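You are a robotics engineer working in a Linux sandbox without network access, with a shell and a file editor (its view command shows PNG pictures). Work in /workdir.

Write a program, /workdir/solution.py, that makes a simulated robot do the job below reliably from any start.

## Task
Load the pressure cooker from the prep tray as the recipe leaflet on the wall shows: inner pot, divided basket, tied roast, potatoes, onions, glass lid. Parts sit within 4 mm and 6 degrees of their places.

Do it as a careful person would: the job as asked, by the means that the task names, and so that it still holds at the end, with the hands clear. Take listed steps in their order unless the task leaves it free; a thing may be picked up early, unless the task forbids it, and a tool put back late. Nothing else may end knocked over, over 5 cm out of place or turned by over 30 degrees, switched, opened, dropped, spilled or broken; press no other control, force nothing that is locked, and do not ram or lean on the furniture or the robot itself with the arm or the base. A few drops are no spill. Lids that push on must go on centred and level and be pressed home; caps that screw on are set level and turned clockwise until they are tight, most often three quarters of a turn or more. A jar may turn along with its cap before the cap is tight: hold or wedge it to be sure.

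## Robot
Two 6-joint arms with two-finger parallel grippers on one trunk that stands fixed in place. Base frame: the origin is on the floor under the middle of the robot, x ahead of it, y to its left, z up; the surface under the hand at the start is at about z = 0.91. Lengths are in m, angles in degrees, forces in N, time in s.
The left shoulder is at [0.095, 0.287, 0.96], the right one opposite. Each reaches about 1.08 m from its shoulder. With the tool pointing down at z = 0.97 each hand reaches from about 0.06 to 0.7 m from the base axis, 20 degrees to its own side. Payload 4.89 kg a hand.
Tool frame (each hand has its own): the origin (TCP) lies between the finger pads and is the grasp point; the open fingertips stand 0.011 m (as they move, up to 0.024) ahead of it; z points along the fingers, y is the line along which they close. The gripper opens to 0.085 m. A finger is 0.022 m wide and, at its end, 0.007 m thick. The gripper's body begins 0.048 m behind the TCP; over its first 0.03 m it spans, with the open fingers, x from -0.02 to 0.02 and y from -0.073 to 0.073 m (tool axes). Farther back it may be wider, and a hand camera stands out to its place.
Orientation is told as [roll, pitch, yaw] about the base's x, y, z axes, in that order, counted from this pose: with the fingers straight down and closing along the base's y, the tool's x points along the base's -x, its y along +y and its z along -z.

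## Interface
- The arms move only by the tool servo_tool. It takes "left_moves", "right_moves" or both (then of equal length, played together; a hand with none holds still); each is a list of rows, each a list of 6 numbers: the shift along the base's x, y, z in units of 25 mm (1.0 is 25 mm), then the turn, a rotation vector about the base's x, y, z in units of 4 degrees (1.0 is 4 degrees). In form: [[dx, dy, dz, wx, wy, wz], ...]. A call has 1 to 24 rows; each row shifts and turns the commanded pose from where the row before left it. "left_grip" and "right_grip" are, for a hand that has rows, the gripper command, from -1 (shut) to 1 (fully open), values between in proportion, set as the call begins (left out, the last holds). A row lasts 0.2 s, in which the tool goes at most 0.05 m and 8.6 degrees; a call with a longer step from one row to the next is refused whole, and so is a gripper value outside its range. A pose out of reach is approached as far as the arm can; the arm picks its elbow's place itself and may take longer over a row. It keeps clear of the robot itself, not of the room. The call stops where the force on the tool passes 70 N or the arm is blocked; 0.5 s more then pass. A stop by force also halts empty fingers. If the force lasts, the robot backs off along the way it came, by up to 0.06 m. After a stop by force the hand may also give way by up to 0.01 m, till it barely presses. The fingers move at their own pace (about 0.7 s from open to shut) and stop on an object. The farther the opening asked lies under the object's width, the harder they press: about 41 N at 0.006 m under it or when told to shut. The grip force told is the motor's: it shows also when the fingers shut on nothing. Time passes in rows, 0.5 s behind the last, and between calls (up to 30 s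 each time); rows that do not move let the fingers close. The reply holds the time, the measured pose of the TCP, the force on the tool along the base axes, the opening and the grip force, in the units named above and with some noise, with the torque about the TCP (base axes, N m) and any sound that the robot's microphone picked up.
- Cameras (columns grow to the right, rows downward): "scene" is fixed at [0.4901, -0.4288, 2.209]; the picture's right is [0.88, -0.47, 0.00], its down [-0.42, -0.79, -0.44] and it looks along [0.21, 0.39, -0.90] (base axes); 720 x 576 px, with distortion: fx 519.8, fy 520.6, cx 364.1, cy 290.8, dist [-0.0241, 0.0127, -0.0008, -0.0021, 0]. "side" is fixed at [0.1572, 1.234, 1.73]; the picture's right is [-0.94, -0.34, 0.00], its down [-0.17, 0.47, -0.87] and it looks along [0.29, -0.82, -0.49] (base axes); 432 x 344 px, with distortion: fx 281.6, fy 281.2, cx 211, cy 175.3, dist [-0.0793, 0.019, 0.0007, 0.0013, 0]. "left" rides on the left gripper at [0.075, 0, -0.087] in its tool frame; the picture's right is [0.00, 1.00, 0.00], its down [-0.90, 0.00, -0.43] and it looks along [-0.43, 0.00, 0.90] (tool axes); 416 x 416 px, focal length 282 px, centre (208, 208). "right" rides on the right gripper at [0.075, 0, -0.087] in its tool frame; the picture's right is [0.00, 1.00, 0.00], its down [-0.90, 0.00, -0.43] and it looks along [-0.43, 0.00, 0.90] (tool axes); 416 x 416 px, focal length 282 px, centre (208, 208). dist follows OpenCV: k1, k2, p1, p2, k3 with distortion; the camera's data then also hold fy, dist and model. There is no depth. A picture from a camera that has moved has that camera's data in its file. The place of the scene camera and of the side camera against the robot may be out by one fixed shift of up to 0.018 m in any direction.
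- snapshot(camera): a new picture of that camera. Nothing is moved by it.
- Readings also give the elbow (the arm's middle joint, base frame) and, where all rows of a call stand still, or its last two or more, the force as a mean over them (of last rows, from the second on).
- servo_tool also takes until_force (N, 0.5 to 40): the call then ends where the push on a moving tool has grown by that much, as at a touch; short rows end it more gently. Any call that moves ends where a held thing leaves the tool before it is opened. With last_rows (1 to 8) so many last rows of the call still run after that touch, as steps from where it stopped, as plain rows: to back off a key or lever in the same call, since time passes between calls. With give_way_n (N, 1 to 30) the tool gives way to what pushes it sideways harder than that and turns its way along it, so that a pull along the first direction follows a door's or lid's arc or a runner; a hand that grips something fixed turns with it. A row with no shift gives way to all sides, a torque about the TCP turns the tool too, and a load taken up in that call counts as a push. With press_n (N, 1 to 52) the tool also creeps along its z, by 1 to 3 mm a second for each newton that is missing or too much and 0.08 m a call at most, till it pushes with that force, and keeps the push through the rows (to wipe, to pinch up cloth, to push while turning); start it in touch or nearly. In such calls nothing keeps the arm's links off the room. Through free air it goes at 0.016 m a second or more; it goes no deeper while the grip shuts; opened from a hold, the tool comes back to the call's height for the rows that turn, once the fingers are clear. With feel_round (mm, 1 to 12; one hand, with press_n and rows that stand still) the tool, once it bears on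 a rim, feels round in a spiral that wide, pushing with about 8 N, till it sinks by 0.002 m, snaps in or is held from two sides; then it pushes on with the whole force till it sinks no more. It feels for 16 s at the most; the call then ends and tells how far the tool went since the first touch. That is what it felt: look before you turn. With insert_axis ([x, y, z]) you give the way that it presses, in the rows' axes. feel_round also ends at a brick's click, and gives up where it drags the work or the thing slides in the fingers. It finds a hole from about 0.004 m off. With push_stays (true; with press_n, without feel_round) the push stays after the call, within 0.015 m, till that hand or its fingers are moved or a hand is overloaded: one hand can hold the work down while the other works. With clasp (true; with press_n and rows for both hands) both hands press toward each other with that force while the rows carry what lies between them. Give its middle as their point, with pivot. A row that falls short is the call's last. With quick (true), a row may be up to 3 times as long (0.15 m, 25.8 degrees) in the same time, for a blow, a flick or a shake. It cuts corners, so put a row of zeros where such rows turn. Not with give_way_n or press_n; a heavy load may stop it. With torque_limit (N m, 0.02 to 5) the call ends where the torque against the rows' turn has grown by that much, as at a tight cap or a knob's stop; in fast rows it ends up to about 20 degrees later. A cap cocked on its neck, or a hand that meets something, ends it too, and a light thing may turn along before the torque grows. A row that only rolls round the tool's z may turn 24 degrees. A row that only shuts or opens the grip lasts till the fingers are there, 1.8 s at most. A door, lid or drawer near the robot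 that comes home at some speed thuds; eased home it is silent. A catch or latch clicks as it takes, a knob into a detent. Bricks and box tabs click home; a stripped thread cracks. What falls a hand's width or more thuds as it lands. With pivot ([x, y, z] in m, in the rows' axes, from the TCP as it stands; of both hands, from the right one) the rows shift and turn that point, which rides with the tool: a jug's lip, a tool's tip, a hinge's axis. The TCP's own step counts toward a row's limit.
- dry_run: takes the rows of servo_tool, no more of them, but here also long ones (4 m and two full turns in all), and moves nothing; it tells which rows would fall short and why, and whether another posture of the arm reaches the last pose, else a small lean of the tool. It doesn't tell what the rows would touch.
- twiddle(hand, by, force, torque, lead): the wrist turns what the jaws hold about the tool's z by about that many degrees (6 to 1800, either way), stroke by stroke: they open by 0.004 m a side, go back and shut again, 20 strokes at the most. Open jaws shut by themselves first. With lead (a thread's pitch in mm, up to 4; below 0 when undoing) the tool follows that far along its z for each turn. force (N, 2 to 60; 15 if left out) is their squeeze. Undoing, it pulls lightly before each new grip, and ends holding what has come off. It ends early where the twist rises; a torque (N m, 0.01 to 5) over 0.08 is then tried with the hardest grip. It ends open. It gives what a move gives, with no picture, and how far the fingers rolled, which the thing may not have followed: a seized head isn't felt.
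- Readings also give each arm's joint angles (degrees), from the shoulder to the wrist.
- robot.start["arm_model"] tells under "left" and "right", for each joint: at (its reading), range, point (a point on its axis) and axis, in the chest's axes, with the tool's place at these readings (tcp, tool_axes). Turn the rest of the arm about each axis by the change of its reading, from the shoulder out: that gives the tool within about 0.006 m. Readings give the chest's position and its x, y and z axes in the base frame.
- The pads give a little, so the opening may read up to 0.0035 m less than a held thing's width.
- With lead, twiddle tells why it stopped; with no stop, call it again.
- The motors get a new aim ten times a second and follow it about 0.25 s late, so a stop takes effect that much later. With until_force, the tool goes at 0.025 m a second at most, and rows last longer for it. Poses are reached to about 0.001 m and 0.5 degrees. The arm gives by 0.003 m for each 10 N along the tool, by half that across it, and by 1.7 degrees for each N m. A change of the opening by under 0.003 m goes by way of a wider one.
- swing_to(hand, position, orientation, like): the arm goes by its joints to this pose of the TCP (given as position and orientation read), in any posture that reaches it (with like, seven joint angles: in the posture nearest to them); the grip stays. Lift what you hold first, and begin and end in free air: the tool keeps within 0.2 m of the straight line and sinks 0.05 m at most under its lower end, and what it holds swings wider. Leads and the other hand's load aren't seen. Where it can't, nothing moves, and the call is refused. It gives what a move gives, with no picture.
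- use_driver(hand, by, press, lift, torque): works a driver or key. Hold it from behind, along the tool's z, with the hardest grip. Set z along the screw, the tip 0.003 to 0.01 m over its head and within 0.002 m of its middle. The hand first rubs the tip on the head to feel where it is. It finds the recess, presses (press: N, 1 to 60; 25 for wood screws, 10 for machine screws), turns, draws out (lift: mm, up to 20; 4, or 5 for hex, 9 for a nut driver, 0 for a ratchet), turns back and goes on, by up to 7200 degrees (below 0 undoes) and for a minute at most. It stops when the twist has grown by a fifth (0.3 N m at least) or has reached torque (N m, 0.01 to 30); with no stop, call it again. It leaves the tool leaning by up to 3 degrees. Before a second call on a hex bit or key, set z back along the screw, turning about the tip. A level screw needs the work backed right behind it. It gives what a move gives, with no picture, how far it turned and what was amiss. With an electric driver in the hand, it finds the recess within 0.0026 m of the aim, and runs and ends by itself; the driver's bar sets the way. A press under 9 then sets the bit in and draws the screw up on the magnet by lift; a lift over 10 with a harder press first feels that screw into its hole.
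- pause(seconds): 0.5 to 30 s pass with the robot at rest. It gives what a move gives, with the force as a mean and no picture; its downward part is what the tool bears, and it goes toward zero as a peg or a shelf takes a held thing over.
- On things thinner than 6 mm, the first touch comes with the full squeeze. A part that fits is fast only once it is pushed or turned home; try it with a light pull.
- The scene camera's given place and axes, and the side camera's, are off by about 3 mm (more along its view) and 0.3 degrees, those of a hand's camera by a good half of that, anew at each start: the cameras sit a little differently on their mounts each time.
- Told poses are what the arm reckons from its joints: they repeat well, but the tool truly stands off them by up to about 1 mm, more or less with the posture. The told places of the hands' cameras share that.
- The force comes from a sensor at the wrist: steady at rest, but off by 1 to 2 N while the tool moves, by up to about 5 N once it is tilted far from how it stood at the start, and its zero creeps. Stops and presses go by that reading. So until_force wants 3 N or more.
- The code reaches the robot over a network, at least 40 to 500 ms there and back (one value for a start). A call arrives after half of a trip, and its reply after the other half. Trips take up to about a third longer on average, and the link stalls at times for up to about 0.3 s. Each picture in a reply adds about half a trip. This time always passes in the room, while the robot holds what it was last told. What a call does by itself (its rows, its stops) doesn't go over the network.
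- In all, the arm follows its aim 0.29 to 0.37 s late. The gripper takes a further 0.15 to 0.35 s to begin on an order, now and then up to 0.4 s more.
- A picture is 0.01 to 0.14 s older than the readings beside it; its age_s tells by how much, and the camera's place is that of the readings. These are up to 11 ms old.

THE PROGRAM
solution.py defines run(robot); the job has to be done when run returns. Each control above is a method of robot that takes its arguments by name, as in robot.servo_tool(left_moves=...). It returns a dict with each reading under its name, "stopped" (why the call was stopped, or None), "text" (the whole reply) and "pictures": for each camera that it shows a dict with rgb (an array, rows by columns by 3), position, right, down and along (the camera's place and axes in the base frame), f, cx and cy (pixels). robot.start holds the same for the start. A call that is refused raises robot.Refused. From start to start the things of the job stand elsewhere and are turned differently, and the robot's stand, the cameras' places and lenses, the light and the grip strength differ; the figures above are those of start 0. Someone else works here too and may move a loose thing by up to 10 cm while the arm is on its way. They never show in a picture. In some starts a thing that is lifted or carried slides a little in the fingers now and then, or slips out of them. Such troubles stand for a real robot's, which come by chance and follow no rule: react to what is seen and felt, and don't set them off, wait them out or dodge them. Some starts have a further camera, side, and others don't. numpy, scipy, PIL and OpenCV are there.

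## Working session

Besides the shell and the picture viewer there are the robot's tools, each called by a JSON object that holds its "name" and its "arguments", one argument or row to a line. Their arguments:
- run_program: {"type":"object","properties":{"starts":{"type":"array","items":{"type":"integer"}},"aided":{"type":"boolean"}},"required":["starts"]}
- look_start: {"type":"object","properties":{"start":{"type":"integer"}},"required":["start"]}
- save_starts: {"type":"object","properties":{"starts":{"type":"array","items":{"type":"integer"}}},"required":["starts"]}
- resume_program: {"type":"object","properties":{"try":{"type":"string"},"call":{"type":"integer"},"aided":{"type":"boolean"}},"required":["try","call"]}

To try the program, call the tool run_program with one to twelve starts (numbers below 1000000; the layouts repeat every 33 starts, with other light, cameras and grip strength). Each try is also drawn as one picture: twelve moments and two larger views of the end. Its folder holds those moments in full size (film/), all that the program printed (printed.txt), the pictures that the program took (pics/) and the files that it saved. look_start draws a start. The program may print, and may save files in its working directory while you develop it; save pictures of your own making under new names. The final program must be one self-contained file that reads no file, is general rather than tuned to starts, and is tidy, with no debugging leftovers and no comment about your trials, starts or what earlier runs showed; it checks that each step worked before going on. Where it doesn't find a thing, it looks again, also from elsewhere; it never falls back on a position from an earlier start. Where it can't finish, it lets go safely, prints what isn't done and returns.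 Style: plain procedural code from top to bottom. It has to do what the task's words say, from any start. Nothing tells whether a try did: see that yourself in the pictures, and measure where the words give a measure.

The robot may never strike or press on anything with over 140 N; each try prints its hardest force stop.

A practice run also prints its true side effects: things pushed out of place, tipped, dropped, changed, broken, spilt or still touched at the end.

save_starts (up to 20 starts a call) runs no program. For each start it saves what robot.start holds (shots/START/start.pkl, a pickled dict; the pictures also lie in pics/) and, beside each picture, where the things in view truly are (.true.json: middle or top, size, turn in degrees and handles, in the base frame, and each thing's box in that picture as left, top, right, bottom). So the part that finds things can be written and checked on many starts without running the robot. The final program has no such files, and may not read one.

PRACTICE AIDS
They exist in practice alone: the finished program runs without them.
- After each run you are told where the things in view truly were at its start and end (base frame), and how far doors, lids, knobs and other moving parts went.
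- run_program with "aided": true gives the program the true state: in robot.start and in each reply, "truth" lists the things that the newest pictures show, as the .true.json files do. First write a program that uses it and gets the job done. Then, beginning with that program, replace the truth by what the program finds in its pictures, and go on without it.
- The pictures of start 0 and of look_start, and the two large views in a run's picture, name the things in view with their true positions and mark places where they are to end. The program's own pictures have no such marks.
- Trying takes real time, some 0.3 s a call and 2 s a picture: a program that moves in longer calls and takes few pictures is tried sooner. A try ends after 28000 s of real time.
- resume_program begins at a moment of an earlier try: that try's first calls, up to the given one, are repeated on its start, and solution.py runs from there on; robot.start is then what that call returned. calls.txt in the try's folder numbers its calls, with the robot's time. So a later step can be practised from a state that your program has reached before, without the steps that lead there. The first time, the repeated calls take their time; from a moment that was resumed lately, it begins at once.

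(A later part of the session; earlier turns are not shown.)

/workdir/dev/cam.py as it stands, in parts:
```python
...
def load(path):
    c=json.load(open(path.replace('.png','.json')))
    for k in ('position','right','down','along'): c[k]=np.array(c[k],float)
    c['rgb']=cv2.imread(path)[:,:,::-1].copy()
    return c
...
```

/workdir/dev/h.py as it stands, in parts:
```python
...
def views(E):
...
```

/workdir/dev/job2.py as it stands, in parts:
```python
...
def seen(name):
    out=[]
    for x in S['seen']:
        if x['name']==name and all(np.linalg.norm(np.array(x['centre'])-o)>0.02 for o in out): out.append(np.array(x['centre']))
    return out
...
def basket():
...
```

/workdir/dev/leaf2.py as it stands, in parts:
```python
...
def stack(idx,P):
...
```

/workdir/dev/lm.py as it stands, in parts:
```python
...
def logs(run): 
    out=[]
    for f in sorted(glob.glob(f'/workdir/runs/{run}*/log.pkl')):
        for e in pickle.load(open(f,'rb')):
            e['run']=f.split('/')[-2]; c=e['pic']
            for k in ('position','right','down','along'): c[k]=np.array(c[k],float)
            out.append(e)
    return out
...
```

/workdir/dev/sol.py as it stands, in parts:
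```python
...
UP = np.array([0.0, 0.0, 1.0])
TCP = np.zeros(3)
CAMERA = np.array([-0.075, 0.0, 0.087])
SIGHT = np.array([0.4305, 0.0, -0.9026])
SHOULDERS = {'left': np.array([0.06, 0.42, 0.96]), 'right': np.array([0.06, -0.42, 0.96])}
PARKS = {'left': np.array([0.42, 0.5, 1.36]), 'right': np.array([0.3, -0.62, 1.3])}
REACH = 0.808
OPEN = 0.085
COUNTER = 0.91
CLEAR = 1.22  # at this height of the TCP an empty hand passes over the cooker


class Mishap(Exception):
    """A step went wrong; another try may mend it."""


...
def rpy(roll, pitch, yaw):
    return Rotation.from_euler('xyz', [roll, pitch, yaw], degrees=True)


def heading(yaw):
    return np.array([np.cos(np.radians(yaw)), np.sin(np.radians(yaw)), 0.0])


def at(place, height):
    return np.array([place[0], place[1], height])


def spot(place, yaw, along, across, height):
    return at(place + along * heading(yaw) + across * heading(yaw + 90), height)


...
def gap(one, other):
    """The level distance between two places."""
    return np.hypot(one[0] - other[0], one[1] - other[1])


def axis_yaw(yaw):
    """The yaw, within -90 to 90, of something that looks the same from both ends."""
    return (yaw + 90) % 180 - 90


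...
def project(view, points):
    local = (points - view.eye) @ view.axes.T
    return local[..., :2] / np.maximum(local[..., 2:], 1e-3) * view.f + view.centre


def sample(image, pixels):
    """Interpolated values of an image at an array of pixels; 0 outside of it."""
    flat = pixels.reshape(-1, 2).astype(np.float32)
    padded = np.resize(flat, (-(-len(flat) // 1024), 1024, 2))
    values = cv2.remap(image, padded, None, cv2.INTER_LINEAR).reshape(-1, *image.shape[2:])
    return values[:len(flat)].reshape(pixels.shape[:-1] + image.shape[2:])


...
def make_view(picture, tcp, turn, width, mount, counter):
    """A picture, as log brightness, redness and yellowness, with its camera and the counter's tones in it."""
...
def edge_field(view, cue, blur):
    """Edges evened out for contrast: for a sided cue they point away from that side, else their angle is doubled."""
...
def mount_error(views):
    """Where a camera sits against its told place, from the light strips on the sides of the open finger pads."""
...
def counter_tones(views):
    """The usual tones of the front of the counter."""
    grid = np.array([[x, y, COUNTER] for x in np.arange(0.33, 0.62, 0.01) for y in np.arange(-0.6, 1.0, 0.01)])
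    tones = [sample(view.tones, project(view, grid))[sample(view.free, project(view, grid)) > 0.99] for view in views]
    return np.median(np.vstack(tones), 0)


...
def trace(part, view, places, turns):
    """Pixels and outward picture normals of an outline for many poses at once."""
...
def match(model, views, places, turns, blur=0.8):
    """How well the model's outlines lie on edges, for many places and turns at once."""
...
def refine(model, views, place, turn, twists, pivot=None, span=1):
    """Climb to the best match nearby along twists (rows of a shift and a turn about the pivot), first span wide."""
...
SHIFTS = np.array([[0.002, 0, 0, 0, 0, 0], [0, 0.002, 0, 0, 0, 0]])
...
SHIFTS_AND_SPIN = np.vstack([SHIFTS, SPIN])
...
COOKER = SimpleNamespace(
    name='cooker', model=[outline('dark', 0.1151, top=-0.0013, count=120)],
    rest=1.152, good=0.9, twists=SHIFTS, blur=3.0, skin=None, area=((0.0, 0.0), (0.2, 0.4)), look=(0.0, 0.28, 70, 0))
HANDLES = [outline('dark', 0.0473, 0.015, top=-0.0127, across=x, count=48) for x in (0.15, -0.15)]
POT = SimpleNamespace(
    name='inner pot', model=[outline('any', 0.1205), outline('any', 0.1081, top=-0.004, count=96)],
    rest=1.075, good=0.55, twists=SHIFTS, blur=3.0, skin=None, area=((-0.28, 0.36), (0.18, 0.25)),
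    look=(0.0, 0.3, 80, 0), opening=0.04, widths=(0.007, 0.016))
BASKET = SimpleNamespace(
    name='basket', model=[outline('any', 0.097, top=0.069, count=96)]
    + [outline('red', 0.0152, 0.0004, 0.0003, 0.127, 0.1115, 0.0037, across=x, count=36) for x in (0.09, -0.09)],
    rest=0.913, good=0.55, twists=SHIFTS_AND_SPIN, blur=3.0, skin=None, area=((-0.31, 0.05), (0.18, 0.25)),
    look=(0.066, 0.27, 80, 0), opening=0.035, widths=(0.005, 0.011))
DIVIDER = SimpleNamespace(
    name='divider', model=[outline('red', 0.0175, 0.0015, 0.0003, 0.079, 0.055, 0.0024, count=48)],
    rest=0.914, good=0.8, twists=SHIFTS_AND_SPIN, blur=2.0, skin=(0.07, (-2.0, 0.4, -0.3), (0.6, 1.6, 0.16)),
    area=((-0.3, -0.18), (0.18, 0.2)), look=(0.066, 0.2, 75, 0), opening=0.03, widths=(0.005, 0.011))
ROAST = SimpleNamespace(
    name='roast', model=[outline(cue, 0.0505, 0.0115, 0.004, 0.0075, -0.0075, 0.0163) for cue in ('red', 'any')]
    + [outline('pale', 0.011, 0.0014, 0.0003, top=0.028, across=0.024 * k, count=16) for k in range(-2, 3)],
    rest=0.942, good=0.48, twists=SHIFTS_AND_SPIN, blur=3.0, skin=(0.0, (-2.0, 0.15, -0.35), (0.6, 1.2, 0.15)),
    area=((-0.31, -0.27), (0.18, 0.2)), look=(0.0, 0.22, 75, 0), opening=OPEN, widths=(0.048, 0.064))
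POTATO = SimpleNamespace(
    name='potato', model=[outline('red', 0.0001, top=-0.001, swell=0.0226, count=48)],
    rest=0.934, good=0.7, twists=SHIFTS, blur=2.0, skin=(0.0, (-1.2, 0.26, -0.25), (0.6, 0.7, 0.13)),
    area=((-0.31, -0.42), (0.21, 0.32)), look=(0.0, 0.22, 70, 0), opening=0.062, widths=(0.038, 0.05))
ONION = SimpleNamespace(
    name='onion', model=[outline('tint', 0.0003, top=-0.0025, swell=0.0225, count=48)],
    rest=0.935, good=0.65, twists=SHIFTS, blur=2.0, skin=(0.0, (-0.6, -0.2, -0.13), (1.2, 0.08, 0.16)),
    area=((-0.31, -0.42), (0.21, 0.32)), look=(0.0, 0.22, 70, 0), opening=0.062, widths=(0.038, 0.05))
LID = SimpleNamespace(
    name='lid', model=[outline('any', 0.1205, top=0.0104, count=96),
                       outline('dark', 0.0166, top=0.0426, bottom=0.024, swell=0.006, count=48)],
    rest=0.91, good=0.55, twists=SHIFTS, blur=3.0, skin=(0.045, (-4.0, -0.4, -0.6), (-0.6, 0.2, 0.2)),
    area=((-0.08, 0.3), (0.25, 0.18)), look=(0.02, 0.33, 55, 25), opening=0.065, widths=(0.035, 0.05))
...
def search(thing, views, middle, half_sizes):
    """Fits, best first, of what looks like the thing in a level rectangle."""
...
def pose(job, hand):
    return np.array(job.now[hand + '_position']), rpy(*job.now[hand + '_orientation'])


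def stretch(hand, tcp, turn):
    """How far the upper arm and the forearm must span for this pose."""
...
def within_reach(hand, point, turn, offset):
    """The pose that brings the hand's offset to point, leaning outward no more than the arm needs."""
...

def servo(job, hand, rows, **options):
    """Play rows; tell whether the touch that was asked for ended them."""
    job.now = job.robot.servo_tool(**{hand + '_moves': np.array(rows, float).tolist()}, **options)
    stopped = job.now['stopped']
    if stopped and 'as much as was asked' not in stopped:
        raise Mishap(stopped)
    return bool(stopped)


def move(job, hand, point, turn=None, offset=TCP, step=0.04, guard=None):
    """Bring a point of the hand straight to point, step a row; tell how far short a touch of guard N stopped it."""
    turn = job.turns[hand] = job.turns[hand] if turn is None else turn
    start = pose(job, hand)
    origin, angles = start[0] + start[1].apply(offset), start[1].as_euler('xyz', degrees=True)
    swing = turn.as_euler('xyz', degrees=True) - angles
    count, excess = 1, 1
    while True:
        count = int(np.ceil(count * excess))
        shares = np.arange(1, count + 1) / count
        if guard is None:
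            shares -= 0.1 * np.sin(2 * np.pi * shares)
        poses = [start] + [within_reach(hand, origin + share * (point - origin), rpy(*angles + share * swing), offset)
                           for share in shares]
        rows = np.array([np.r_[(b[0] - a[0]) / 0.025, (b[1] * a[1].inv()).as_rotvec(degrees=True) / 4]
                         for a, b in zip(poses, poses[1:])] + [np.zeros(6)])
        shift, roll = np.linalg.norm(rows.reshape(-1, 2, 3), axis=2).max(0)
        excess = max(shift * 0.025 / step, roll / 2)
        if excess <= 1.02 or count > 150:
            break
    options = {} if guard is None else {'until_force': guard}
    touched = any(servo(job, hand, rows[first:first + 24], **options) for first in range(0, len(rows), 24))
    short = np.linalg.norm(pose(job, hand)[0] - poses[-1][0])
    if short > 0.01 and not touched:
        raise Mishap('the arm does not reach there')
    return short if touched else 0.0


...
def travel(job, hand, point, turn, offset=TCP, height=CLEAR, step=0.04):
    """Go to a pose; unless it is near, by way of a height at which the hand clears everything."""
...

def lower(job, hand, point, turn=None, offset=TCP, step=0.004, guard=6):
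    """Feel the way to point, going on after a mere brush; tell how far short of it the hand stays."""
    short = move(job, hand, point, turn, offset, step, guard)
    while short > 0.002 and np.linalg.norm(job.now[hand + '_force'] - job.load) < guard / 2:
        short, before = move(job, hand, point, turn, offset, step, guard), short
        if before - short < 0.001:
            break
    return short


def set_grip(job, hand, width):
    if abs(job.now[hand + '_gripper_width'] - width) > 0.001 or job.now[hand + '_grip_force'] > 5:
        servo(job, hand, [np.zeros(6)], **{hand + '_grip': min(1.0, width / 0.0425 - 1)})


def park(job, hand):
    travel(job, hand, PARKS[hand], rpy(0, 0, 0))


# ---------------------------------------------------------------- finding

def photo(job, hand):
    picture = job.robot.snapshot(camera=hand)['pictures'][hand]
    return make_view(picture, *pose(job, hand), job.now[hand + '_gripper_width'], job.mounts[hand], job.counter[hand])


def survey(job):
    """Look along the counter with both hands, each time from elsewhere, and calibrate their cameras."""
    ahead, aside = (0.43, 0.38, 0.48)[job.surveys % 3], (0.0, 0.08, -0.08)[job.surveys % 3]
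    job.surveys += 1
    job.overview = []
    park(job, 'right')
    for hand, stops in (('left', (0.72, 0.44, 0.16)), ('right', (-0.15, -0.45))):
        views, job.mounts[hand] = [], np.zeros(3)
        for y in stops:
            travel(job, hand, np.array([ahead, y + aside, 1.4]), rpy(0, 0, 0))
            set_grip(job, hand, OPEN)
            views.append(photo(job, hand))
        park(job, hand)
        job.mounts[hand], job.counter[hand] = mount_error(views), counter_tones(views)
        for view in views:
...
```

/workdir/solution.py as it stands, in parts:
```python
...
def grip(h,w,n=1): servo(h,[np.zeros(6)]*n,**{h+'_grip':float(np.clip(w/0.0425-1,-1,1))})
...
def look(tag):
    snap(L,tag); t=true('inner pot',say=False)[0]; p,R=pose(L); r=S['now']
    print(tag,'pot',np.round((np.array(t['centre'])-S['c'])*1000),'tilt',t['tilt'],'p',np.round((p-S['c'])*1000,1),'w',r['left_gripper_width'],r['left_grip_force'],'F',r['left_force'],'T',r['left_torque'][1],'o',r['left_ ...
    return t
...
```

View /workdir/view/a.png

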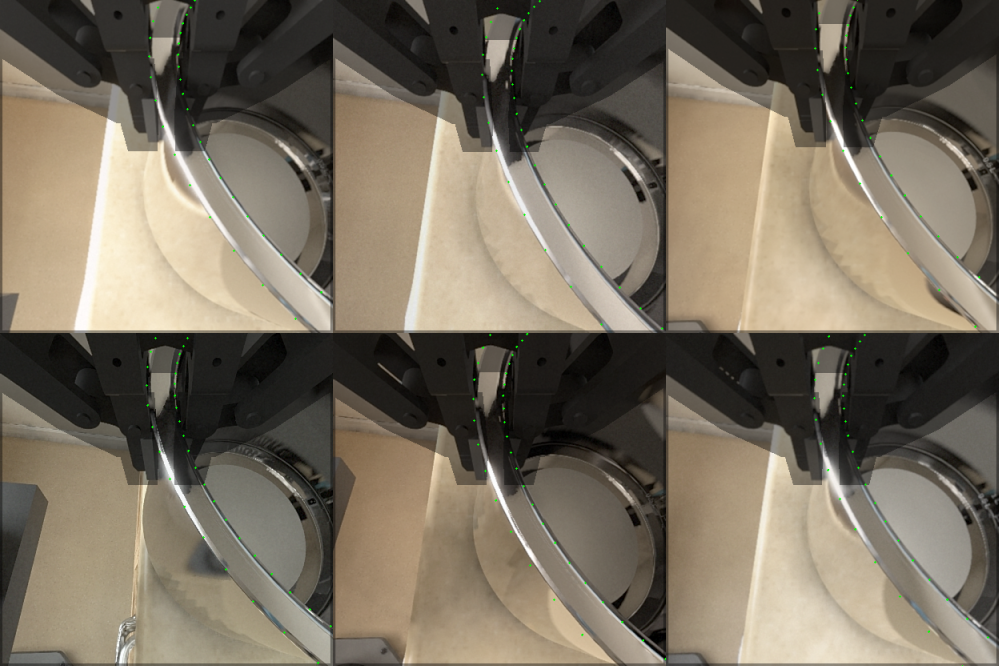

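```bash
cd /workdir/dev && python3 - <<'E'
s=open('sol.py').read()
s=s[:s.index("def lower(job, hand")]
s+='''def lower(job, hand, point, turn=None, offset=TCP, step=0.004, guard=6):
    """Feel the way to point, going on after a mere brush; tell how far short of it the hand stays."""
    short = move(job, hand, point, turn, offset, step, guard)
    for _ in range(3):
        if short < 0.002:
            break
        short, before = move(job, hand, point, turn, offset, step, guard), short
        if before - short < 0.001:
            break
    return short


def set_grip(job, hand, width):
    if abs(job.now[hand + '_gripper_width'] - width) > 0.001 or job.now[hand + '_grip_force'] > 5:
        servo(job, hand, [np.zeros(6)], **{hand + '_grip': min(1.0, width / 0.0425 - 1)})


def park(job, hand):
    travel(job, hand, PARKS[hand], rpy(0, 0, 0))


# ---------------------------------------------------------------- finding

def photo(job, hand):
    picture = job.robot.snapshot(camera=hand)['pictures'][hand]
    return make_view(picture, *pose(job, hand), job.now[hand + '_gripper_width'], job.mounts[hand], job.counter[hand])


def survey(job):
    """Look along the counter with both hands, each time from elsewhere; calibrate their cameras and note leads."""
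    ahead, aside = ((0.43, 0.0), (0.38, 0.08), (0.48, -0.08))[job.surveys % 3]
    job.surveys += 1
    overview = []
    park(job, 'right')
    for hand, stops in (('left', (0.72, 0.44, 0.16)), ('right', (-0.15, -0.45))):
        views, job.mounts[hand] = [], np.zeros(3)
        for y in stops:
            travel(job, hand, np.array([ahead, y + aside, 1.4]), rpy(0, 0, 0))
            set_grip(job, hand, OPEN)
            views.append(photo(job, hand))
        park(job, hand)
        job.mounts[hand], job.counter[hand] = mount_error(views), counter_tones(views)
        for view in views:
            view.eye, view.counter = view.eye + view.turn.apply(job.mounts[hand]), job.counter[hand]
        overview += views
    cooker = job.cooker
    if cooker is None:
        job.leads[COOKER.name] = sightings(COOKER, overview, np.zeros(3))
        if not job.leads[COOKER.name]:
            return
        cooker = job.leads[COOKER.name][0]
    for thing in (POT, BASKET, DIVIDER, ROAST, POTATO, ONION, LID):
        job.leads[thing.name] = sightings(thing, overview, cooker)


def sightings(thing, views, origin):
    """The places, most likely first, at which distant views show such a thing."""
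    middle, half_sizes = thing.area
    fits = search(thing, views, at(origin[:2] + middle, thing.rest), half_sizes)
    return [fit.place for fit in fits if fit.score > 0.8 * thing.good]


def look_at(job, hand, point, distance, elevation, azimuth):
    travel(job, hand, point, rpy(0, elevation - 64.5, azimuth), CAMERA + distance * SIGHT)
    set_grip(job, hand, OPEN)
    return photo(job, hand)


def look_closely(job, hand, thing, guess):
    """The fit of the thing nearest to guess, from a picture centred on it; None if there is none."""
    height, *standpoint = thing.look
    for _ in range(3):
        view = look_at(job, hand, at(guess, thing.rest + height), *standpoint)
        fits = [fit for fit in search(thing, [view], at(guess, thing.rest), (0.13, 0.13)) if fit.score > thing.good]
        if not fits:
            return None
        fit = min(fits, key=lambda fit: gap(fit.place, guess))
        fit.view = view
        if gap(fit.place, guess) < 0.03:
            return fit
        guess = fit.place
    return None


def take_turn(job, thing, place):
    """The left hand does the loading; the right one fetches vegetables that lie too far off for it."""
    hand = 'right' if thing in (POTATO, ONION) and gap(place, SHOULDERS['left']) > 0.81 else 'left'
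    if hand != job.hand:
        park(job, job.hand)
        job.hand = hand
    return hand


def find(job, thing):
    """Bring a hand over such a thing and give its fit; when the leads run out, survey the counter again."""
    for again in range(3):
        if again:
            survey(job)
        leads = job.leads.get(thing.name, [])
        while leads:
            fit = look_closely(job, take_turn(job, thing, leads[0]), thing, leads[0])
            if fit is None:
                leads.pop(0)
                continue
            leads[0] = fit.place
            if job.hand == take_turn(job, thing, fit.place):
                return fit
    raise Missing(f'no {thing.name} is to be seen')


def look_at_cooker(job):
    take_turn(job, COOKER, job.cooker)
    return look_at(job, 'left', job.cooker, *COOKER.look[1:])


def peek(job, across=0.0):
    """A picture of the inside of the pot, from just over its rim."""
    take_turn(job, COOKER, job.cooker)
    travel(job, 'left', spot(job.cooker, job.yaw, -0.01, across, 1.2), rpy(0, 0, job.yaw))
    set_grip(job, 'left', OPEN)
    shift(job, 'left', -0.03 * UP)
    view = photo(job, 'left')
    shift(job, 'left', 0.05 * UP)
    return view


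# ---------------------------------------------------------------- holding

def grasp(job, thing, fit, point, turn, depth):
    """Take hold with the hand's point depth ahead of the TCP at point, after a last look from just above.

    Gives the hold: the hand's pose, and the thing's origin and turn in the hand's axes.
    """
    hand, offset = job.hand, -depth * UP
    travel(job, hand, point + turn.apply(0.07 * UP), turn, offset)
    set_grip(job, hand, thing.opening)
    view = photo(job, hand)
    latest = refine(thing.model, [fit.view, view], fit.place, fit.turn, thing.twists)
    if match(thing.model, [view], latest.place, latest.turn)[0] < 0.8 * thing.good:
        raise Mishap(f'the {thing.name} has been moved')
    change = latest.turn * fit.turn.inv()
    point, turn = latest.place + change.apply(point - fit.place), change * turn
    move(job, hand, point + turn.apply(0.05 * UP), turn, offset, step=0.015)
    if move(job, hand, point, turn, offset, step=0.005, guard=8) > 0.003:
        raise Mishap(f'the fingers met something on their way to the {thing.name}')
    tcp, turn = within_reach(hand, point, turn, offset)
    job.hold = SimpleNamespace(thing=thing, tcp=tcp, turn=turn, lifted=False,
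                               offset=turn.inv().apply(latest.place - tcp), twist=turn.inv() * latest.turn)
    squeeze(job, thing)
    check_hold(job)
    return job.hold


def squeeze(job, thing):
    """Shut the fingers: on the roast only until they hold it, since it is soft."""
    for width in np.arange(0.052, 0.0485, -0.0008) if thing is ROAST else [0.0]:
        servo(job, job.hand, np.zeros((2, 6)), **{job.hand + '_grip': width / 0.0425 - 1})
        if job.now[job.hand + '_grip_force'] > 17:
            break


def holding(job):
    low, high = job.hold.thing.widths
    return low < job.now[job.hand + '_gripper_width'] < high and job.now[job.hand + '_grip_force'] > 8


def check_hold(job):
    if not holding(job):
        raise Mishap(f'the {job.hold.thing.name} is not in the fingers')


def lift(job, height):
    """Ease the held thing off its support and raise the TCP to height."""
    job.hold.lifted = True
    shift(job, job.hand, 0.03 * UP, step=0.01)
    check_hold(job)
    move(job, job.hand, at(job.hold.tcp, height), step=0.025)
    check_hold(job)


def release(job, width, height=CLEAR):
    set_grip(job, job.hand, width)
    job.hold = None
    here = pose(job, job.hand)[0]
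    move(job, job.hand, at(here, min(here[2] + 0.04, height)), step=0.01)
    move(job, job.hand, at(here, height), step=0.025)


def let_go(job):
    """After a mishap: put back what is still held, open the fingers a little and raise the hand."""
    hand, hold = job.hand, job.hold
    if hold and hold.lifted and holding(job):
        try:
            travel(job, hand, hold.tcp + 0.04 * UP, hold.turn, height=1.33, step=0.025)
            lower(job, hand, hold.tcp)
        except Mishap as mishap:
            print(f'While putting the {hold.thing.name} back: {mishap}')
    width = job.now[hand + '_gripper_width']
    release(job, min(OPEN, width + 0.012) if hold else width, max(CLEAR, pose(job, hand)[0][2]))


def reachable(job, poses):
    """Whether the hand can pass through these poses."""
    poses = [pose(job, job.hand)] + poses
    return 'every row is in reach' in job.robot.dry_run(**{job.hand + '_moves': rows_between(poses).tolist()})['text']


# ---------------------------------------------------------------- the steps

def find_cooker(job):
    fit = find(job, COOKER)
    yaws = np.arange(-45, 45, 0.5)
    turns = Rotation.from_rotvec(np.outer(yaws + 90, UP), degrees=True)
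    job.cooker = fit.place
    job.yaw = yaws[match(HANDLES, [fit.view], np.tile(fit.place, (len(yaws), 1)), turns, 1.3).argmax()]


def cooker_found(job):
    return job.cooker is not None


def put_pot(job):
    """Take the pot by its near wall and lower it until the outer finger meets the cooker's ring."""
    fit = find(job, POT)
    for azimuth in (0, -27, -54):
        turn = rpy(-11.5, 0, 90 + azimuth)
        point = fit.place - 0.051 * UP - 0.11 * heading(azimuth) - turn.apply([0, 0.005, 0])
        if reachable(job, [(point + turn.apply(back * UP), turn) for back in (0.1, 0.024)]):
            break
    hold = grasp(job, POT, fit, point, turn, 0.024)
    tcp, turn = pose(job, 'left')
    swung = refine(POT.model, [photo(job, 'left')], at(tcp + turn.apply(hold.offset), POT.rest), fit.turn, SHIFTS, span=5)
    hold.offset[0] = turn.inv().apply(swung.place - tcp)[0]
    lift(job, 1.315)
    turn = rpy(-11.5, 0, 90)
    move(job, 'left', np.array([min(tcp[0], job.cooker[0] - 0.11), job.cooker[1], 1.315]), turn, step=0.025)
    check_hold(job)
    bottom = hold.offset + hold.twist.apply([0.0, 0.0, -0.165])
    move(job, 'left', job.cooker + 0.025 * UP, turn, bottom, step=0.02)
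    if lower(job, 'left', job.cooker - 0.08 * UP, turn, bottom, step=0.005) > 0.005:
        raise Mishap('the pot catches on the cooker')
    move(job, 'left', job.cooker - 0.15 * UP, turn, bottom, step=0.003, guard=5)
    shift(job, 'left', 0.002 * UP)
    for width in np.arange(0.0135, 0.036, 0.0035):
        set_grip(job, 'left', width)
    release(job, 0.04)


def see_pot(job):
    fit = refine(POT.model, [look_at_cooker(job)], at(job.cooker, POT_RIM), rpy(0, 0, 0), SHIFTS, span=4)
    return fit if fit.score > POT.good else None


def pot_placed(job):
    """Whether the pot is in the cooker; if it is off the middle, it is first slid there by its rim."""
    for tries_left in range(3, -1, -1):
        fit = see_pot(job)
        if fit is None:
            return False
        job.pot, error = fit.place, at(job.cooker - fit.place, 0)
        if np.linalg.norm(error) < 0.0016 or not tries_left:
            break
        slide(job, at(fit.place - 0.116 * heading(0), 1.178), rpy(0, 0, 90), 0.03, 0.03, error)
    return np.linalg.norm(error) < 0.004


def slide(job, tcp, turn, opening, parting, by, spin=0.0, pivot=None):
    """Pinch a thing that stands in the cooker, ease its weight, shift it and turn it about the pivot."""
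    offset = TCP if pivot is None else turn.inv().apply(pivot - tcp)
    travel(job, 'left', at(tcp, 1.2), turn)
    set_grip(job, 'left', opening)
    if lower(job, 'left', tcp, step=0.005, guard=8) < 0.003:
        set_grip(job, 'left', 0.0)
        point = tcp + turn.apply(offset)
        move(job, 'left', point + 0.003 * UP, turn, offset)
        move(job, 'left', point + 0.003 * UP + by, rpy(0, 0, spin) * turn, offset, step=0.002)
        move(job, 'left', point + by, offset=offset)
    release(job, parting)


def put_basket(job):
    """Take the basket by its near grip and stand it in the pot with the grips front and back."""
    fit = find(job, BASKET)
    yaw = axis_yaw(fit.yaw)
    side = 1 if yaw < 0 else -1
    hold = grasp(job, BASKET, fit, spot(fit.place, yaw, -0.09, 0, 1.031), rpy(0, 0, yaw + 90 * side), 0.024)
    lift(job, 1.33)
    turn, middle = rpy(0, 0, job.yaw + 90 * side), (job.cooker + job.pot) / 2
    move(job, 'left', spot(middle, job.yaw, -0.33, 0, 1.33), turn, step=0.025)
    check_hold(job)
    move(job, 'left', at(middle, 1.195), turn, hold.offset, step=0.025)
    if lower(job, 'left', at(middle, 1.075), turn, hold.offset, step=0.005) > 0.01:
        raise Mishap('the basket catches on the pot')
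    turn = rpy(0, 3, 0) * turn
    lower(job, 'left', at(middle, 1.05), turn, hold.offset, step=0.005)
    lower(job, 'left', at(middle, BASKET_FOOT), turn, hold.offset, step=0.003, guard=5)
    shift(job, 'left', 0.002 * UP)
    release(job, 0.015)


def see_basket(job, view):
    fit = refine(BASKET.model, [view], job.basket.place, job.basket.turn, SHIFTS_AND_SPIN, span=4)
    if fit.score > BASKET.good:
        job.basket = fit
    return fit.score > BASKET.good


def basket_placed(job):
    """Whether the basket stands in the pot; if it is off its place, it is first slid there by its grip."""
    middle = at((job.cooker + job.pot) / 2, BASKET_FOOT)
    job.basket = SimpleNamespace(place=middle, turn=rpy(0, 0, job.yaw))
    for tries_left in range(3, -1, -1):
        if not see_basket(job, peek(job)):
            return False
        place, yaw = job.basket.place, job.basket.yaw
        if gap(place, middle) < 0.002 and abs(job.yaw - yaw) < 2.5 or not tries_left:
            break
        slide(job, spot(place, yaw, -0.09, 0, 1.144), rpy(0, 0, yaw + 90), 0.018, 0.015,
              middle - place, job.yaw - yaw, place)
    return gap(place, middle) < 0.004 and abs(job.yaw - yaw) < 6


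def in_basket(job, along, across, height):
    return spot(job.basket.place, job.basket.yaw, along, across, height)


def put_divider(job, side):
    """Take a divider by its tab and let it down into the basket's guides."""
    fit = find(job, DIVIDER)
    slot = in_basket(job, 0, side * 0.035, DIVIDER_FOOT)
    pitch = next((-lean for lean in range(9) if stretch('left', at(slot, 1.155), rpy(0, -lean, 0)) < REACH - 0.002), -9)
    hold = grasp(job, DIVIDER, fit, fit.place + 0.082 * UP, rpy(0, pitch, axis_yaw(fit.yaw)), 0.007)
    lift(job, 1.29)
    turn = rpy(0, pitch, job.basket.yaw)
    move(job, 'left', at(slot, 1.2), turn, hold.offset, step=0.03)
    check_hold(job)
    move(job, 'left', at(slot, 1.1), turn, hold.offset, step=0.015)
    if lower(job, 'left', slot - 0.002 * UP, turn, hold.offset) > 0.015:
        raise Mishap('the divider misses its guides')
    shift(job, 'left', 0.001 * UP)
    release(job, 0.02)


def divider_placed(job, side):
    view = peek(job)
    see_basket(job, view)
    slot = in_basket(job, 0, side * 0.035, DIVIDER_FOOT)
    fit = refine(DIVIDER.model, [view], slot, job.basket.turn, SHIFTS)
    return fit.score > 0.8 * DIVIDER.good and gap(fit.place, slot) < 0.005


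def put_roast(job):
    """Take the roast near its end, so that the fingers pass the dividers' tabs, and lay it between them."""
    fit = find(job, ROAST)
    yaw = axis_yaw(fit.yaw)
    hold = grasp(job, ROAST, fit, fit.place - 0.037 * heading(yaw), rpy(0, 0, yaw), 0.014)
    lift(job, 1.235)
    turn = rpy(0, 0, job.basket.yaw)
    move(job, 'left', in_basket(job, 0, 0, 1.22), turn, hold.offset, step=0.025)
    check_hold(job)
    move(job, 'left', in_basket(job, 0, 0, 1.17), turn, hold.offset, step=0.015)
    tcp, held = pose(job, 'left')
    twists = np.array([np.r_[held.apply(by), held.apply(about)] for by, about in
                       (([0.002, 0, 0], TCP), ([0, 0, 0.002], TCP), (TCP, [0, 1.5, 0]))])
    fit = refine(ROAST.model, [photo(job, 'left')], tcp + held.apply(hold.offset), held * hold.twist, twists, tcp, span=3)
    offset = held.inv().apply(fit.place - tcp)
    point = in_basket(job, -np.clip(offset[0], 0.034, 0.045), 0, 1.092)
    move(job, 'left', at(point, 1.15), turn, step=0.015)
    if lower(job, 'left', point, turn) > 0.012:
        raise Mishap('the roast does not pass between the dividers')
    release(job, 0.064)


def roast_placed(job):
    view = peek(job)
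    see_basket(job, view)
    along = np.array([np.r_[0.002 * heading(job.basket.yaw), TCP]])
    fit = refine(ROAST.model, [view], in_basket(job, 0, 0, ROAST_AXIS), job.basket.turn, along, span=10)
    return fit.score > 0.2


def free_yaw(fit):
    """The yaw at which the fingers come down on the plainest ground beside a vegetable, clear of its neighbours."""
    others = [other.place for thing in (POTATO, ONION) for other in search(thing, [fit.view], fit.place, (0.09, 0.09))
              if other.score > 0.8 * thing.good and gap(other.place, fit.place) > 0.03]
    edges = np.linalg.norm(edge_field(fit.view, 'any', 2.0), axis=2)

    def cost(yaw):
        prints = np.array([spot(fit.place, yaw, along, side * across, fit.place[2])
                           for along in (-0.012, 0, 0.012) for across in (0.032, 0.04, 0.048) for side in (1, -1)])
        room = min([0.04] + [gap(point, other) for point in prints for other in others])
        return sample(edges, project(fit.view, prints)).mean() - 100 * room + 0.002 * abs(yaw)

    return min(range(-75, 76, 15), key=cost)


def fetch(job, thing, fit):
    """With the right hand, bring a vegetable to where the roast lay."""
    hold = grasp(job, thing, fit, fit.place, rpy(0, 0, free_yaw(fit)), 0.016)
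    lift(job, 1.05)
    place = at(job.relay, thing.rest)
    move(job, 'right', at(place, 1.03), rpy(0, 0, 0), hold.offset, step=0.03)
    check_hold(job)
    move(job, 'right', place + 0.025 * UP, offset=hold.offset, step=0.015)
    lower(job, 'right', place + 0.001 * UP, offset=hold.offset, guard=4)
    release(job, thing.opening, 1.1)
    job.leads[thing.name][0] = place


def put_vegetable(job, thing, side, end):
    """Set a vegetable in the far (end 1) or near (-1) half of its side's compartment."""
    fit = find(job, thing)
    if job.hand == 'right':
        fetch(job, thing, fit)
        fit = find(job, thing)
    if job.hand == 'right':
        raise Mishap(f'the {thing.name} is still out of reach')
    roll, pitch = -4 * end * side, -7
    hold = grasp(job, thing, fit, fit.place, rpy(roll, pitch, free_yaw(fit)), 0.016)
    lift(job, CLEAR)
    place = in_basket(job, 0.025 * end, 0.063 * side, 1.058)
    move(job, 'left', at(place, 1.205), rpy(roll, pitch, job.basket.yaw + side * (90 - 20 * end)), hold.offset, step=0.03)
    check_hold(job)
    move(job, 'left', at(place, 1.13), offset=hold.offset, step=0.015)
    if lower(job, 'left', place, offset=hold.offset, guard=5) > 0.02:
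        raise Mishap(f'the {thing.name} does not pass into its compartment')
    release(job, 0.052)


def vegetable_placed(job, thing, side, end):
    view = peek(job, 0.035 * side)
    see_basket(job, view)
    fits = [refine(thing.model, [view], in_basket(job, along, 0.064 * side, thing.rest + 0.101), rpy(0, 0, 0), SHIFTS, span=5)
            for along in (0.025, -0.025)]
    return all(fit.score > 0.4 for fit in fits[:1 if end > 0 else 2])


def put_lid(job):
    """Take the lid by its knob and seat it in the pot's mouth."""
    pot_placed(job)
    fit = find(job, LID)
    hold = grasp(job, LID, fit, fit.place + 0.035 * UP, rpy(0, -25, 25), 0.017)
    lift(job, hold.tcp[2] + 0.035)
    clear = np.array([min(hold.tcp[0], job.cooker[0] - 0.12), hold.tcp[1], hold.tcp[2] + 0.06])
    move(job, 'left', clear, step=0.02)
    move(job, 'left', at(clear, 1.25), step=0.025)
    check_hold(job)
    move(job, 'left', at(job.pot, 1.195), rpy(0, -25, 25 + job.yaw), hold.offset, step=0.025)
    check_hold(job)
    lower(job, 'left', at(job.pot, 1.15), offset=hold.offset, step=0.003, guard=8)
    release(job, LID.opening, 1.3)


def lid_placed(job):
    fit = refine(LID.model, [look_at_cooker(job)], at(job.pot, LID_FOOT), rpy(0, 0, 0), SHIFTS, span=3)
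    return fit.score > LID.good


STEPS = [
    ('find the cooker', COOKER, find_cooker, cooker_found, ()),
    ('inner pot', POT, put_pot, pot_placed, ()),
    ('basket', BASKET, put_basket, basket_placed, ()),
    ('left divider', DIVIDER, put_divider, divider_placed, (1,)),
    ('right divider', DIVIDER, put_divider, divider_placed, (-1,)),
    ('roast', ROAST, put_roast, roast_placed, ()),
    ('first potato', POTATO, put_vegetable, vegetable_placed, (POTATO, -1, 1)),
    ('second potato', POTATO, put_vegetable, vegetable_placed, (POTATO, -1, -1)),
    ('first onion', ONION, put_vegetable, vegetable_placed, (ONION, 1, 1)),
    ('second onion', ONION, put_vegetable, vegetable_placed, (ONION, 1, -1)),
    ('lid', LID, put_lid, lid_placed, ()),
]


def work_at(job, name, thing, put, placed, details):
    """Do a step until its check passes, letting go safely after each mishap."""
    for _ in range(5):
        try:
            put(job, *details)
        except (Mishap, job.robot.Refused) as mishap:
            print(f'{name}: {mishap}')
            lifted = job.hold is not None and job.hold.lifted
            let_go(job)
            if not lifted:
                continue
        if placed(job, *details):
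            job.leads[thing.name] = job.leads[thing.name][1:]
            return True
        print(f'{name}: not seen in its place')
    return False


def run(robot):
    job = SimpleNamespace(robot=robot, now=robot.start, hand='left', hold=None, surveys=0, leads={}, cooker=None,
                          turns={hand: rpy(0, 0, 0) for hand in SHOULDERS}, mounts={},
                          counter={hand: np.zeros(3) for hand in SHOULDERS})
    to_do = list(STEPS)
    try:
        survey(job)
        job.relay = (job.leads.get(ROAST.name) or [None])[0]
        while to_do and work_at(job, *to_do[0]):
            to_do.pop(0)
        park(job, job.hand)
    except (Mishap, Missing, robot.Refused) as trouble:
        print(f'Stopping: {trouble}')
    print('Not done: ' + ', '.join(step[0] for step in to_do) if to_do else 'The cooker is loaded.')
'''
s=s.replace('''class Mishap(Exception):
    """A step went wrong; another try may mend it."""
''','''POT_RIM, BASKET_FOOT, DIVIDER_FOOT, ROAST_AXIS, LID_FOOT = 1.161, 1.0, 1.014, 1.042, 1.157  # heights once loaded


class Mishap(Exception):
    """A step went wrong; another try may mend it."""


class Missing(Exception):
    """A thing is nowhere to be seen."""
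''').replace("over the cooker\n\n\nPOT_RIM","over the cooker\nPOT_RIM")
s=s.replace('''        rows = np.array([np.r_[(b[0] - a[0]) / 0.025, (b[1] * a[1].inv()).as_rotvec(degrees=True) / 4]
                         for a, b in zip(poses, poses[1:])] + [np.zeros(6)])
        shift, roll = np.linalg.norm(rows.reshape(-1, 2, 3), axis=2).max(0)
        excess = max(shift * 0.025 / step, roll / 2)
''','''        rows = rows_between(poses + poses[-1:])
        excess = (np.linalg.norm(rows.reshape(-1, 2, 3), axis=2) * [0.025 / step, 0.5]).max()
''').replace('''def servo(job''','''def rows_between(poses):
    return np.array([np.r_[(b[0] - a[0]) / 0.025, (b[1] * a[1].inv()).as_rotvec(degrees=True) / 4]
                     for a, b in zip(poses, poses[1:])])


def servo(job''')
s=s.replace("area=((0.0, 0.0), (0.2, 0.4))","area=((0.8, 0.25), (0.2, 0.4))")
open('sol.py','w').write(s)
E
cat > hook.py <<'E'


# ======== dev hook (logging only)
import builtins, inspect, io, pickle, traceback, time
np.set_printoptions(precision=1, suppress=True, linewidth=220)
BUF = io.StringIO(); LOG = []; H = SimpleNamespace(calls=0, truth=[], job=None, c=None)
def say(*a): builtins.print(*a, file=BUF)
def print(*a): builtins.print(*a); say('PRINT', *a)
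TRUE = {'cooker': ('pressure cooker', .121), 'inner pot': ('inner pot', .083), 'basket': ('roasting basket', -.065), 'divider': ('basket divider', -.041),
        'roast': ('tied roast', 0), 'potato': ('red potato', 0), 'onion': ('white onion', 0), 'lid': ('glass lid', -.0245)}
def callers(n=3):
    f = [s.function for s in inspect.stack(0) if not s.function.startswith(('_', '<')) and s.function not in ('callers', 'run', 'work_at')]
    f = f[:next((i for i, x in enumerate(f) if x not in globals()), len(f))]
    return '<'.join(f[:n])
class Spy:
    def __init__(s, r): s.r = r; s.start = r.start; s.Refused = r.Refused
    def __getattr__(s, k):
        def f(**kw):
            H.calls += 1; out = getattr(s.r, k)(**kw)
            if k == 'snapshot':
                t = out.get('truth', []); H.truth = t if isinstance(t, list) else t['things']; cam = kw['camera']; j = H.job
                LOG.append(dict(tag=callers(5), call=H.calls, cam=cam, pic=dict(out['pictures'][cam]), truth=H.truth, now={a: b for a, b in j.now.items() if a not in ('pictures', 'truth', 'arm_model')}, mount=j.mounts.get(cam), counter=j.counter.get(cam)))
                for x in H.truth:
                    if x['name'] == 'pressure cooker' and H.c is None: H.c = at(x['centre'], 0)
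            return out
        return f
def mm(v): return str(np.round(np.array(v) * 1000, 1).tolist()).replace(' ', '')
def _wrap(name, after):
    f = globals()[name]
    def _g(*a, **k):
        try: out = f(*a, **k)
        except Mishap as e:
            if name == 'servo': say('   #%d MISHAP' % H.calls, callers(), str(e)[:60], _state(a[0], a[1]))
            raise
        after(out, *a, **k); return out
    globals()[name] = _g
def _state(j, h):
    r = j.now; return 't%.0f p%s o%s F%s w%.4f g%.0f %s' % (r['time_s'], mm(r[h + '_position'] - (H.c if H.c is not None else 0)), r[h + '_orientation'], r[h + '_force'], r[h + '_gripper_width'], r[h + '_grip_force'], [l for l in r['text'].split('\n') if 'hud' in l or 'ound:' in l] or '')
def _fit(out, model, views, *a, **k):
    c = callers()
    if c.startswith('search'): return
    th = [t for t in (COOKER, POT, BASKET, DIVIDER, ROAST, POTATO, ONION, LID) if t.model is model]
    if th: _report(c, th[0], out, ' last %.2f' % match(model, views[-1:], out.place, out.turn)[0] if len(views) > 1 else '')
def _report(c, th, out, extra=''):
    n, dz = TRUE[th.name]; t = sorted([x for x in H.truth if x['name'] == n], key=lambda x: gap(x['centre'], out.place))
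    s = '   #%d %s %s score %.2f%s' % (H.calls, c, th.name, out.score, extra)
    if t:
        t = t[0]; s += ' err %s' % mm(out.place - t['centre'] - dz * UP) + (' yaw %.1f' % axis_yaw(out.yaw - t['yaw'] - (0 if th is ROAST else 90)) if len(th.twists) > 2 else '')
        s += ' TRUE %s y%d t%d' % (mm(np.array(t['centre']) - (H.c if H.c is not None else 0)), t['yaw'], t['tilt'])
    say(s)
_wrap('refine', _fit)
_wrap('look_closely', lambda out, j, h, th, g: _report('close ' + h, th, out) if out else say('   #%d close: no' % H.calls, th.name, g.round(2).tolist()))
_wrap('servo', lambda out, j, h, *a, **k: out and say('   #%d touch' % H.calls, callers(), _state(j, h)))
_wrap('squeeze', lambda out, j, th: say('   #%d shut' % H.calls, _state(j, j.hand)))
_wrap('survey', lambda out, j: say('#%d survey' % H.calls, {k: [p[:2].round(2).tolist() for p in v] for k, v in j.leads.items()}, {k: mm(v) for k, v in j.mounts.items()}))
_wrap('free_yaw', lambda out, *a: say('   yaw', out))
_release = release
def release(job, *a): say('   #%d release' % H.calls, callers(), _state(job, job.hand)); _release(job, *a)
_work_at, _survey, _run = work_at, survey, run
def work_at(job, name, *a): say('#%d STEP' % H.calls, name, 't%.0f' % job.now['time_s']); return _work_at(job, name, *a)
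def survey(job): H.job = job; _survey(job)
def run(robot):
    try: _run(Spy(robot))
    except Exception: print(traceback.format_exc())
    finally: pickle.dump(LOG, open('log.pkl', 'wb')); open('notes.txt', 'w').write(BUF.getvalue())
E
cat > h2.py <<'E'
import sys; sys.path.insert(0,'/workdir/dev')
from lm import *
from st import hand
import sol; from sol import *
import os
np.set_printoptions(precision=1,suppress=True,linewidth=200)
MOUNT=pickle.load(open('/workdir/dev/mounts.pkl','rb'))
WID={'survey':.085,'panel':.085,'cooker':.085,'pot':.085,'pot pre':.04,'pot placed':.085,'basket':.085,'basket pre':.035,'basket placed':.085,'divider':.085,'divider pre':.03,'divider placed':.085,'roast':.085,'roast pre':.085,'roast placed':.085,'veg':.085,'veg pre':.062,'veg placed':.085,'lid':.085,'lid pre':.065,'lid placed':.085}
def V(e):
    p,R=hand(e['pic'])
    if 'mount' in e: v=make_view(e['pic'],p,R,e['now'][e['cam']+'_gripper_width'],e['mount'],e['counter'])
    else: v=make_view(e['pic'],p,R,WID.get(e['tag'],{'basket':.008,'divider':.008,'roast':.056,'veg':.045,'lid':.045}.get(e['tag'].split()[0],0.013)),np.array(MOUNT.get((e['run'],e['cam']),np.zeros(3))),np.zeros(3))
    v.rgb=e['pic']['rgb']; return v
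TRUE = {'cooker': ('pressure cooker', .121), 'inner pot': ('inner pot', .083), 'basket': ('roasting basket', -.065), 'divider': ('basket divider', -.041),
        'roast': ('tied roast', 0), 'potato': ('red potato', 0), 'onion': ('white onion', 0), 'lid': ('glass lid', -.0245)}
def T(e,th):
    n,dz=TRUE[th.name]
    return [SimpleNamespace(place=np.array(x['centre'])+dz*UP,yaw=axis_yaw(x['yaw']+(0 if th is ROAST else 90)),turn=rpy(0,0,axis_yaw(x['yaw']+(0 if th is ROAST else 90))),tilt=x['tilt'],raw=x) for x in e['truth'] if x['name']==n]
def draw(v,model,place,turn,sc=2,crop=None,g=0.7,im=None):
    if im is None: im=cv2.resize((255*(v.rgb/255.)**g*(0.6+0.4*v.free[...,None])).astype(np.uint8),None,fx=sc,fy=sc,interpolation=cv2.INTER_CUBIC)
    A=[]
    for part in model:
        u,n=trace(part,v,place[None],turn.as_matrix()[None]); A.append(u[0])
        for q in u[0]: cv2.circle(im,(int((q[0]+.5)*sc*4),int((q[1]+.5)*sc*4)),4,(0,255,0),-1,shift=2)
    if crop:
        A=np.vstack(A); c=np.clip(((A.max(0)+A.min(0))/2*sc).astype(int),crop//2,416*sc-crop//2); im=im[c[1]-crop//2:c[1]+crop//2,c[0]-crop//2:c[0]+crop//2]
    return im
E
cat > t14.py <<'E'
from h2 import *
E=logs('011'); R={}
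for run in sorted({e['run'] for e in E}):
    F=[e for e in E if e['run']==run]; c=T([e for e in F if e['tag']=='cooker'][0],COOKER)[0].place
    for e in F:
        tag=e['tag']
        if tag in('cooker','pot placed','lid placed'):
            v=V(e); R.setdefault('pot in '+tag,[]).append(refine(POT.model,[v],at(c,POT_RIM),rpy(0,0,0),SHIFTS,span=4).score)
            R.setdefault('lid in '+tag,[]).append(refine(LID.model,[v],at(c,LID_FOOT),rpy(0,0,0),SHIFTS,span=3).score)
            if tag=='cooker':
                yaws=np.arange(-45,45,.5); R.setdefault('yaw',[]).append(yaws[match(HANDLES,[v],np.tile(c,(len(yaws),1)),Rotation.from_rotvec(np.outer(yaws+90,UP),degrees=True),1.3).argmax()])
        elif tag.endswith('placed'):
            v=V(e); b=refine(BASKET.model,[v],at(c,1.0),rpy(0,0,-2),SHIFTS_AND_SPIN,span=4); R.setdefault('basket in '+tag,[]).append(b.score)
            R.setdefault('basket err '+tag,[]).append(1000*gap(b.place,T(e,BASKET)[0].place))
            if tag!='veg placed':
                for side in (1,-1):
                    slot=spot(b.place,b.yaw,0,side*.035,1.014); there=any(gap(t.place,slot)<.01 for t in T(e,DIVIDER)); f=refine(DIVIDER.model,[v],slot,b.turn,SHIFTS)
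                    R.setdefault('divider %s'%there,[]).append(f.score)
                    if there: R.setdefault('divider gap',[]).append(1000*gap(f.place,slot))
                f=refine(ROAST.model,[v],at(b.place,1.042),b.turn,np.array([np.r_[0.002*heading(b.yaw),TCP]]),span=10); R.setdefault('roast in '+tag,[]).append(f.score)
            else:
                side=np.sign(v.tcp[1]-c[1]); th=ONION if side>0 else POTATO
                for al in (.025,-.025):
                    p=spot(b.place,b.yaw,al,side*.064,th.rest+.101); there=any(gap(t.place,p)<.02 for t in T(e,th)); f=refine(th.model,[v],p,rpy(0,0,0),SHIFTS,span=5)
                    R.setdefault('%s %s'%(th.name,there),[]).append(f.score)
for k,v in sorted(R.items()): print(k,len(v),np.percentile(v,[0,10,50,90,100]).round(2).tolist())
E
python3 t14.py; cat sol.py hook.py > ../solution.py
```

```text
basket err basket placed 9 [0.62, 0.72, 0.85, 1.6, 1.81]
basket err divider placed 18 [0.14, 0.36, 1.3, 1.82, 1.93]
basket err roast placed 9 [0.37, 0.56, 0.72, 1.76, 1.81]
basket err veg placed 36 [0.2, 0.32, 0.76, 1.93, 2.23]
basket in basket placed 9 [0.95, 0.98, 1.06, 1.15, 1.18]
basket in divider placed 18 [0.94, 0.98, 1.04, 1.16, 1.17]
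basket in roast placed 9 [0.87, 0.89, 1.03, 1.12, 1.2]
basket in veg placed 36 [0.86, 0.89, 1.0, 1.09, 1.15]
divider False 27 [0.01, 0.02, 0.04, 0.07, 0.08]
divider True 45 [1.05, 1.18, 1.28, 1.37, 1.43]
divider gap 45 [0.2, 0.45, 0.95, 1.44, 3.58]
lid in cooker 12 [0.42, 0.43, 0.48, 0.56, 0.61]
lid in lid placed 9 [0.72, 0.73, 0.78, 0.85, 0.86]
lid in pot placed 33 [0.42, 0.47, 0.53, 0.58, 0.65]
onion False 9 [0.22, 0.23, 0.27, 0.31, 0.32]
onion True 27 [0.63, 0.7, 0.81, 0.94, 1.0]
pot in cooker 12 [0.48, 0.5, 0.52, 0.57, 0.58]
pot in lid placed 9 [0.8, 0.86, 0.94, 1.01, 1.05]
pot in pot placed 33 [0.58, 1.27, 1.4, 1.52, 1.54]
potato False 9 [0.05, 0.08, 0.09, 0.12, 0.14]
potato True 27 [0.43, 0.65, 0.76, 0.87, 0.95]
roast in basket placed 9 [0.04, 0.04, 0.06, 0.09, 0.09]
roast in divider placed 18 [0.05, 0.06, 0.08, 0.1, 0.11]
roast in roast placed 9 [0.25, 0.3, 0.34, 0.41, 0.41]
yaw 12 [-2.0, -2.0, -2.0, -1.05, 0.0]
```

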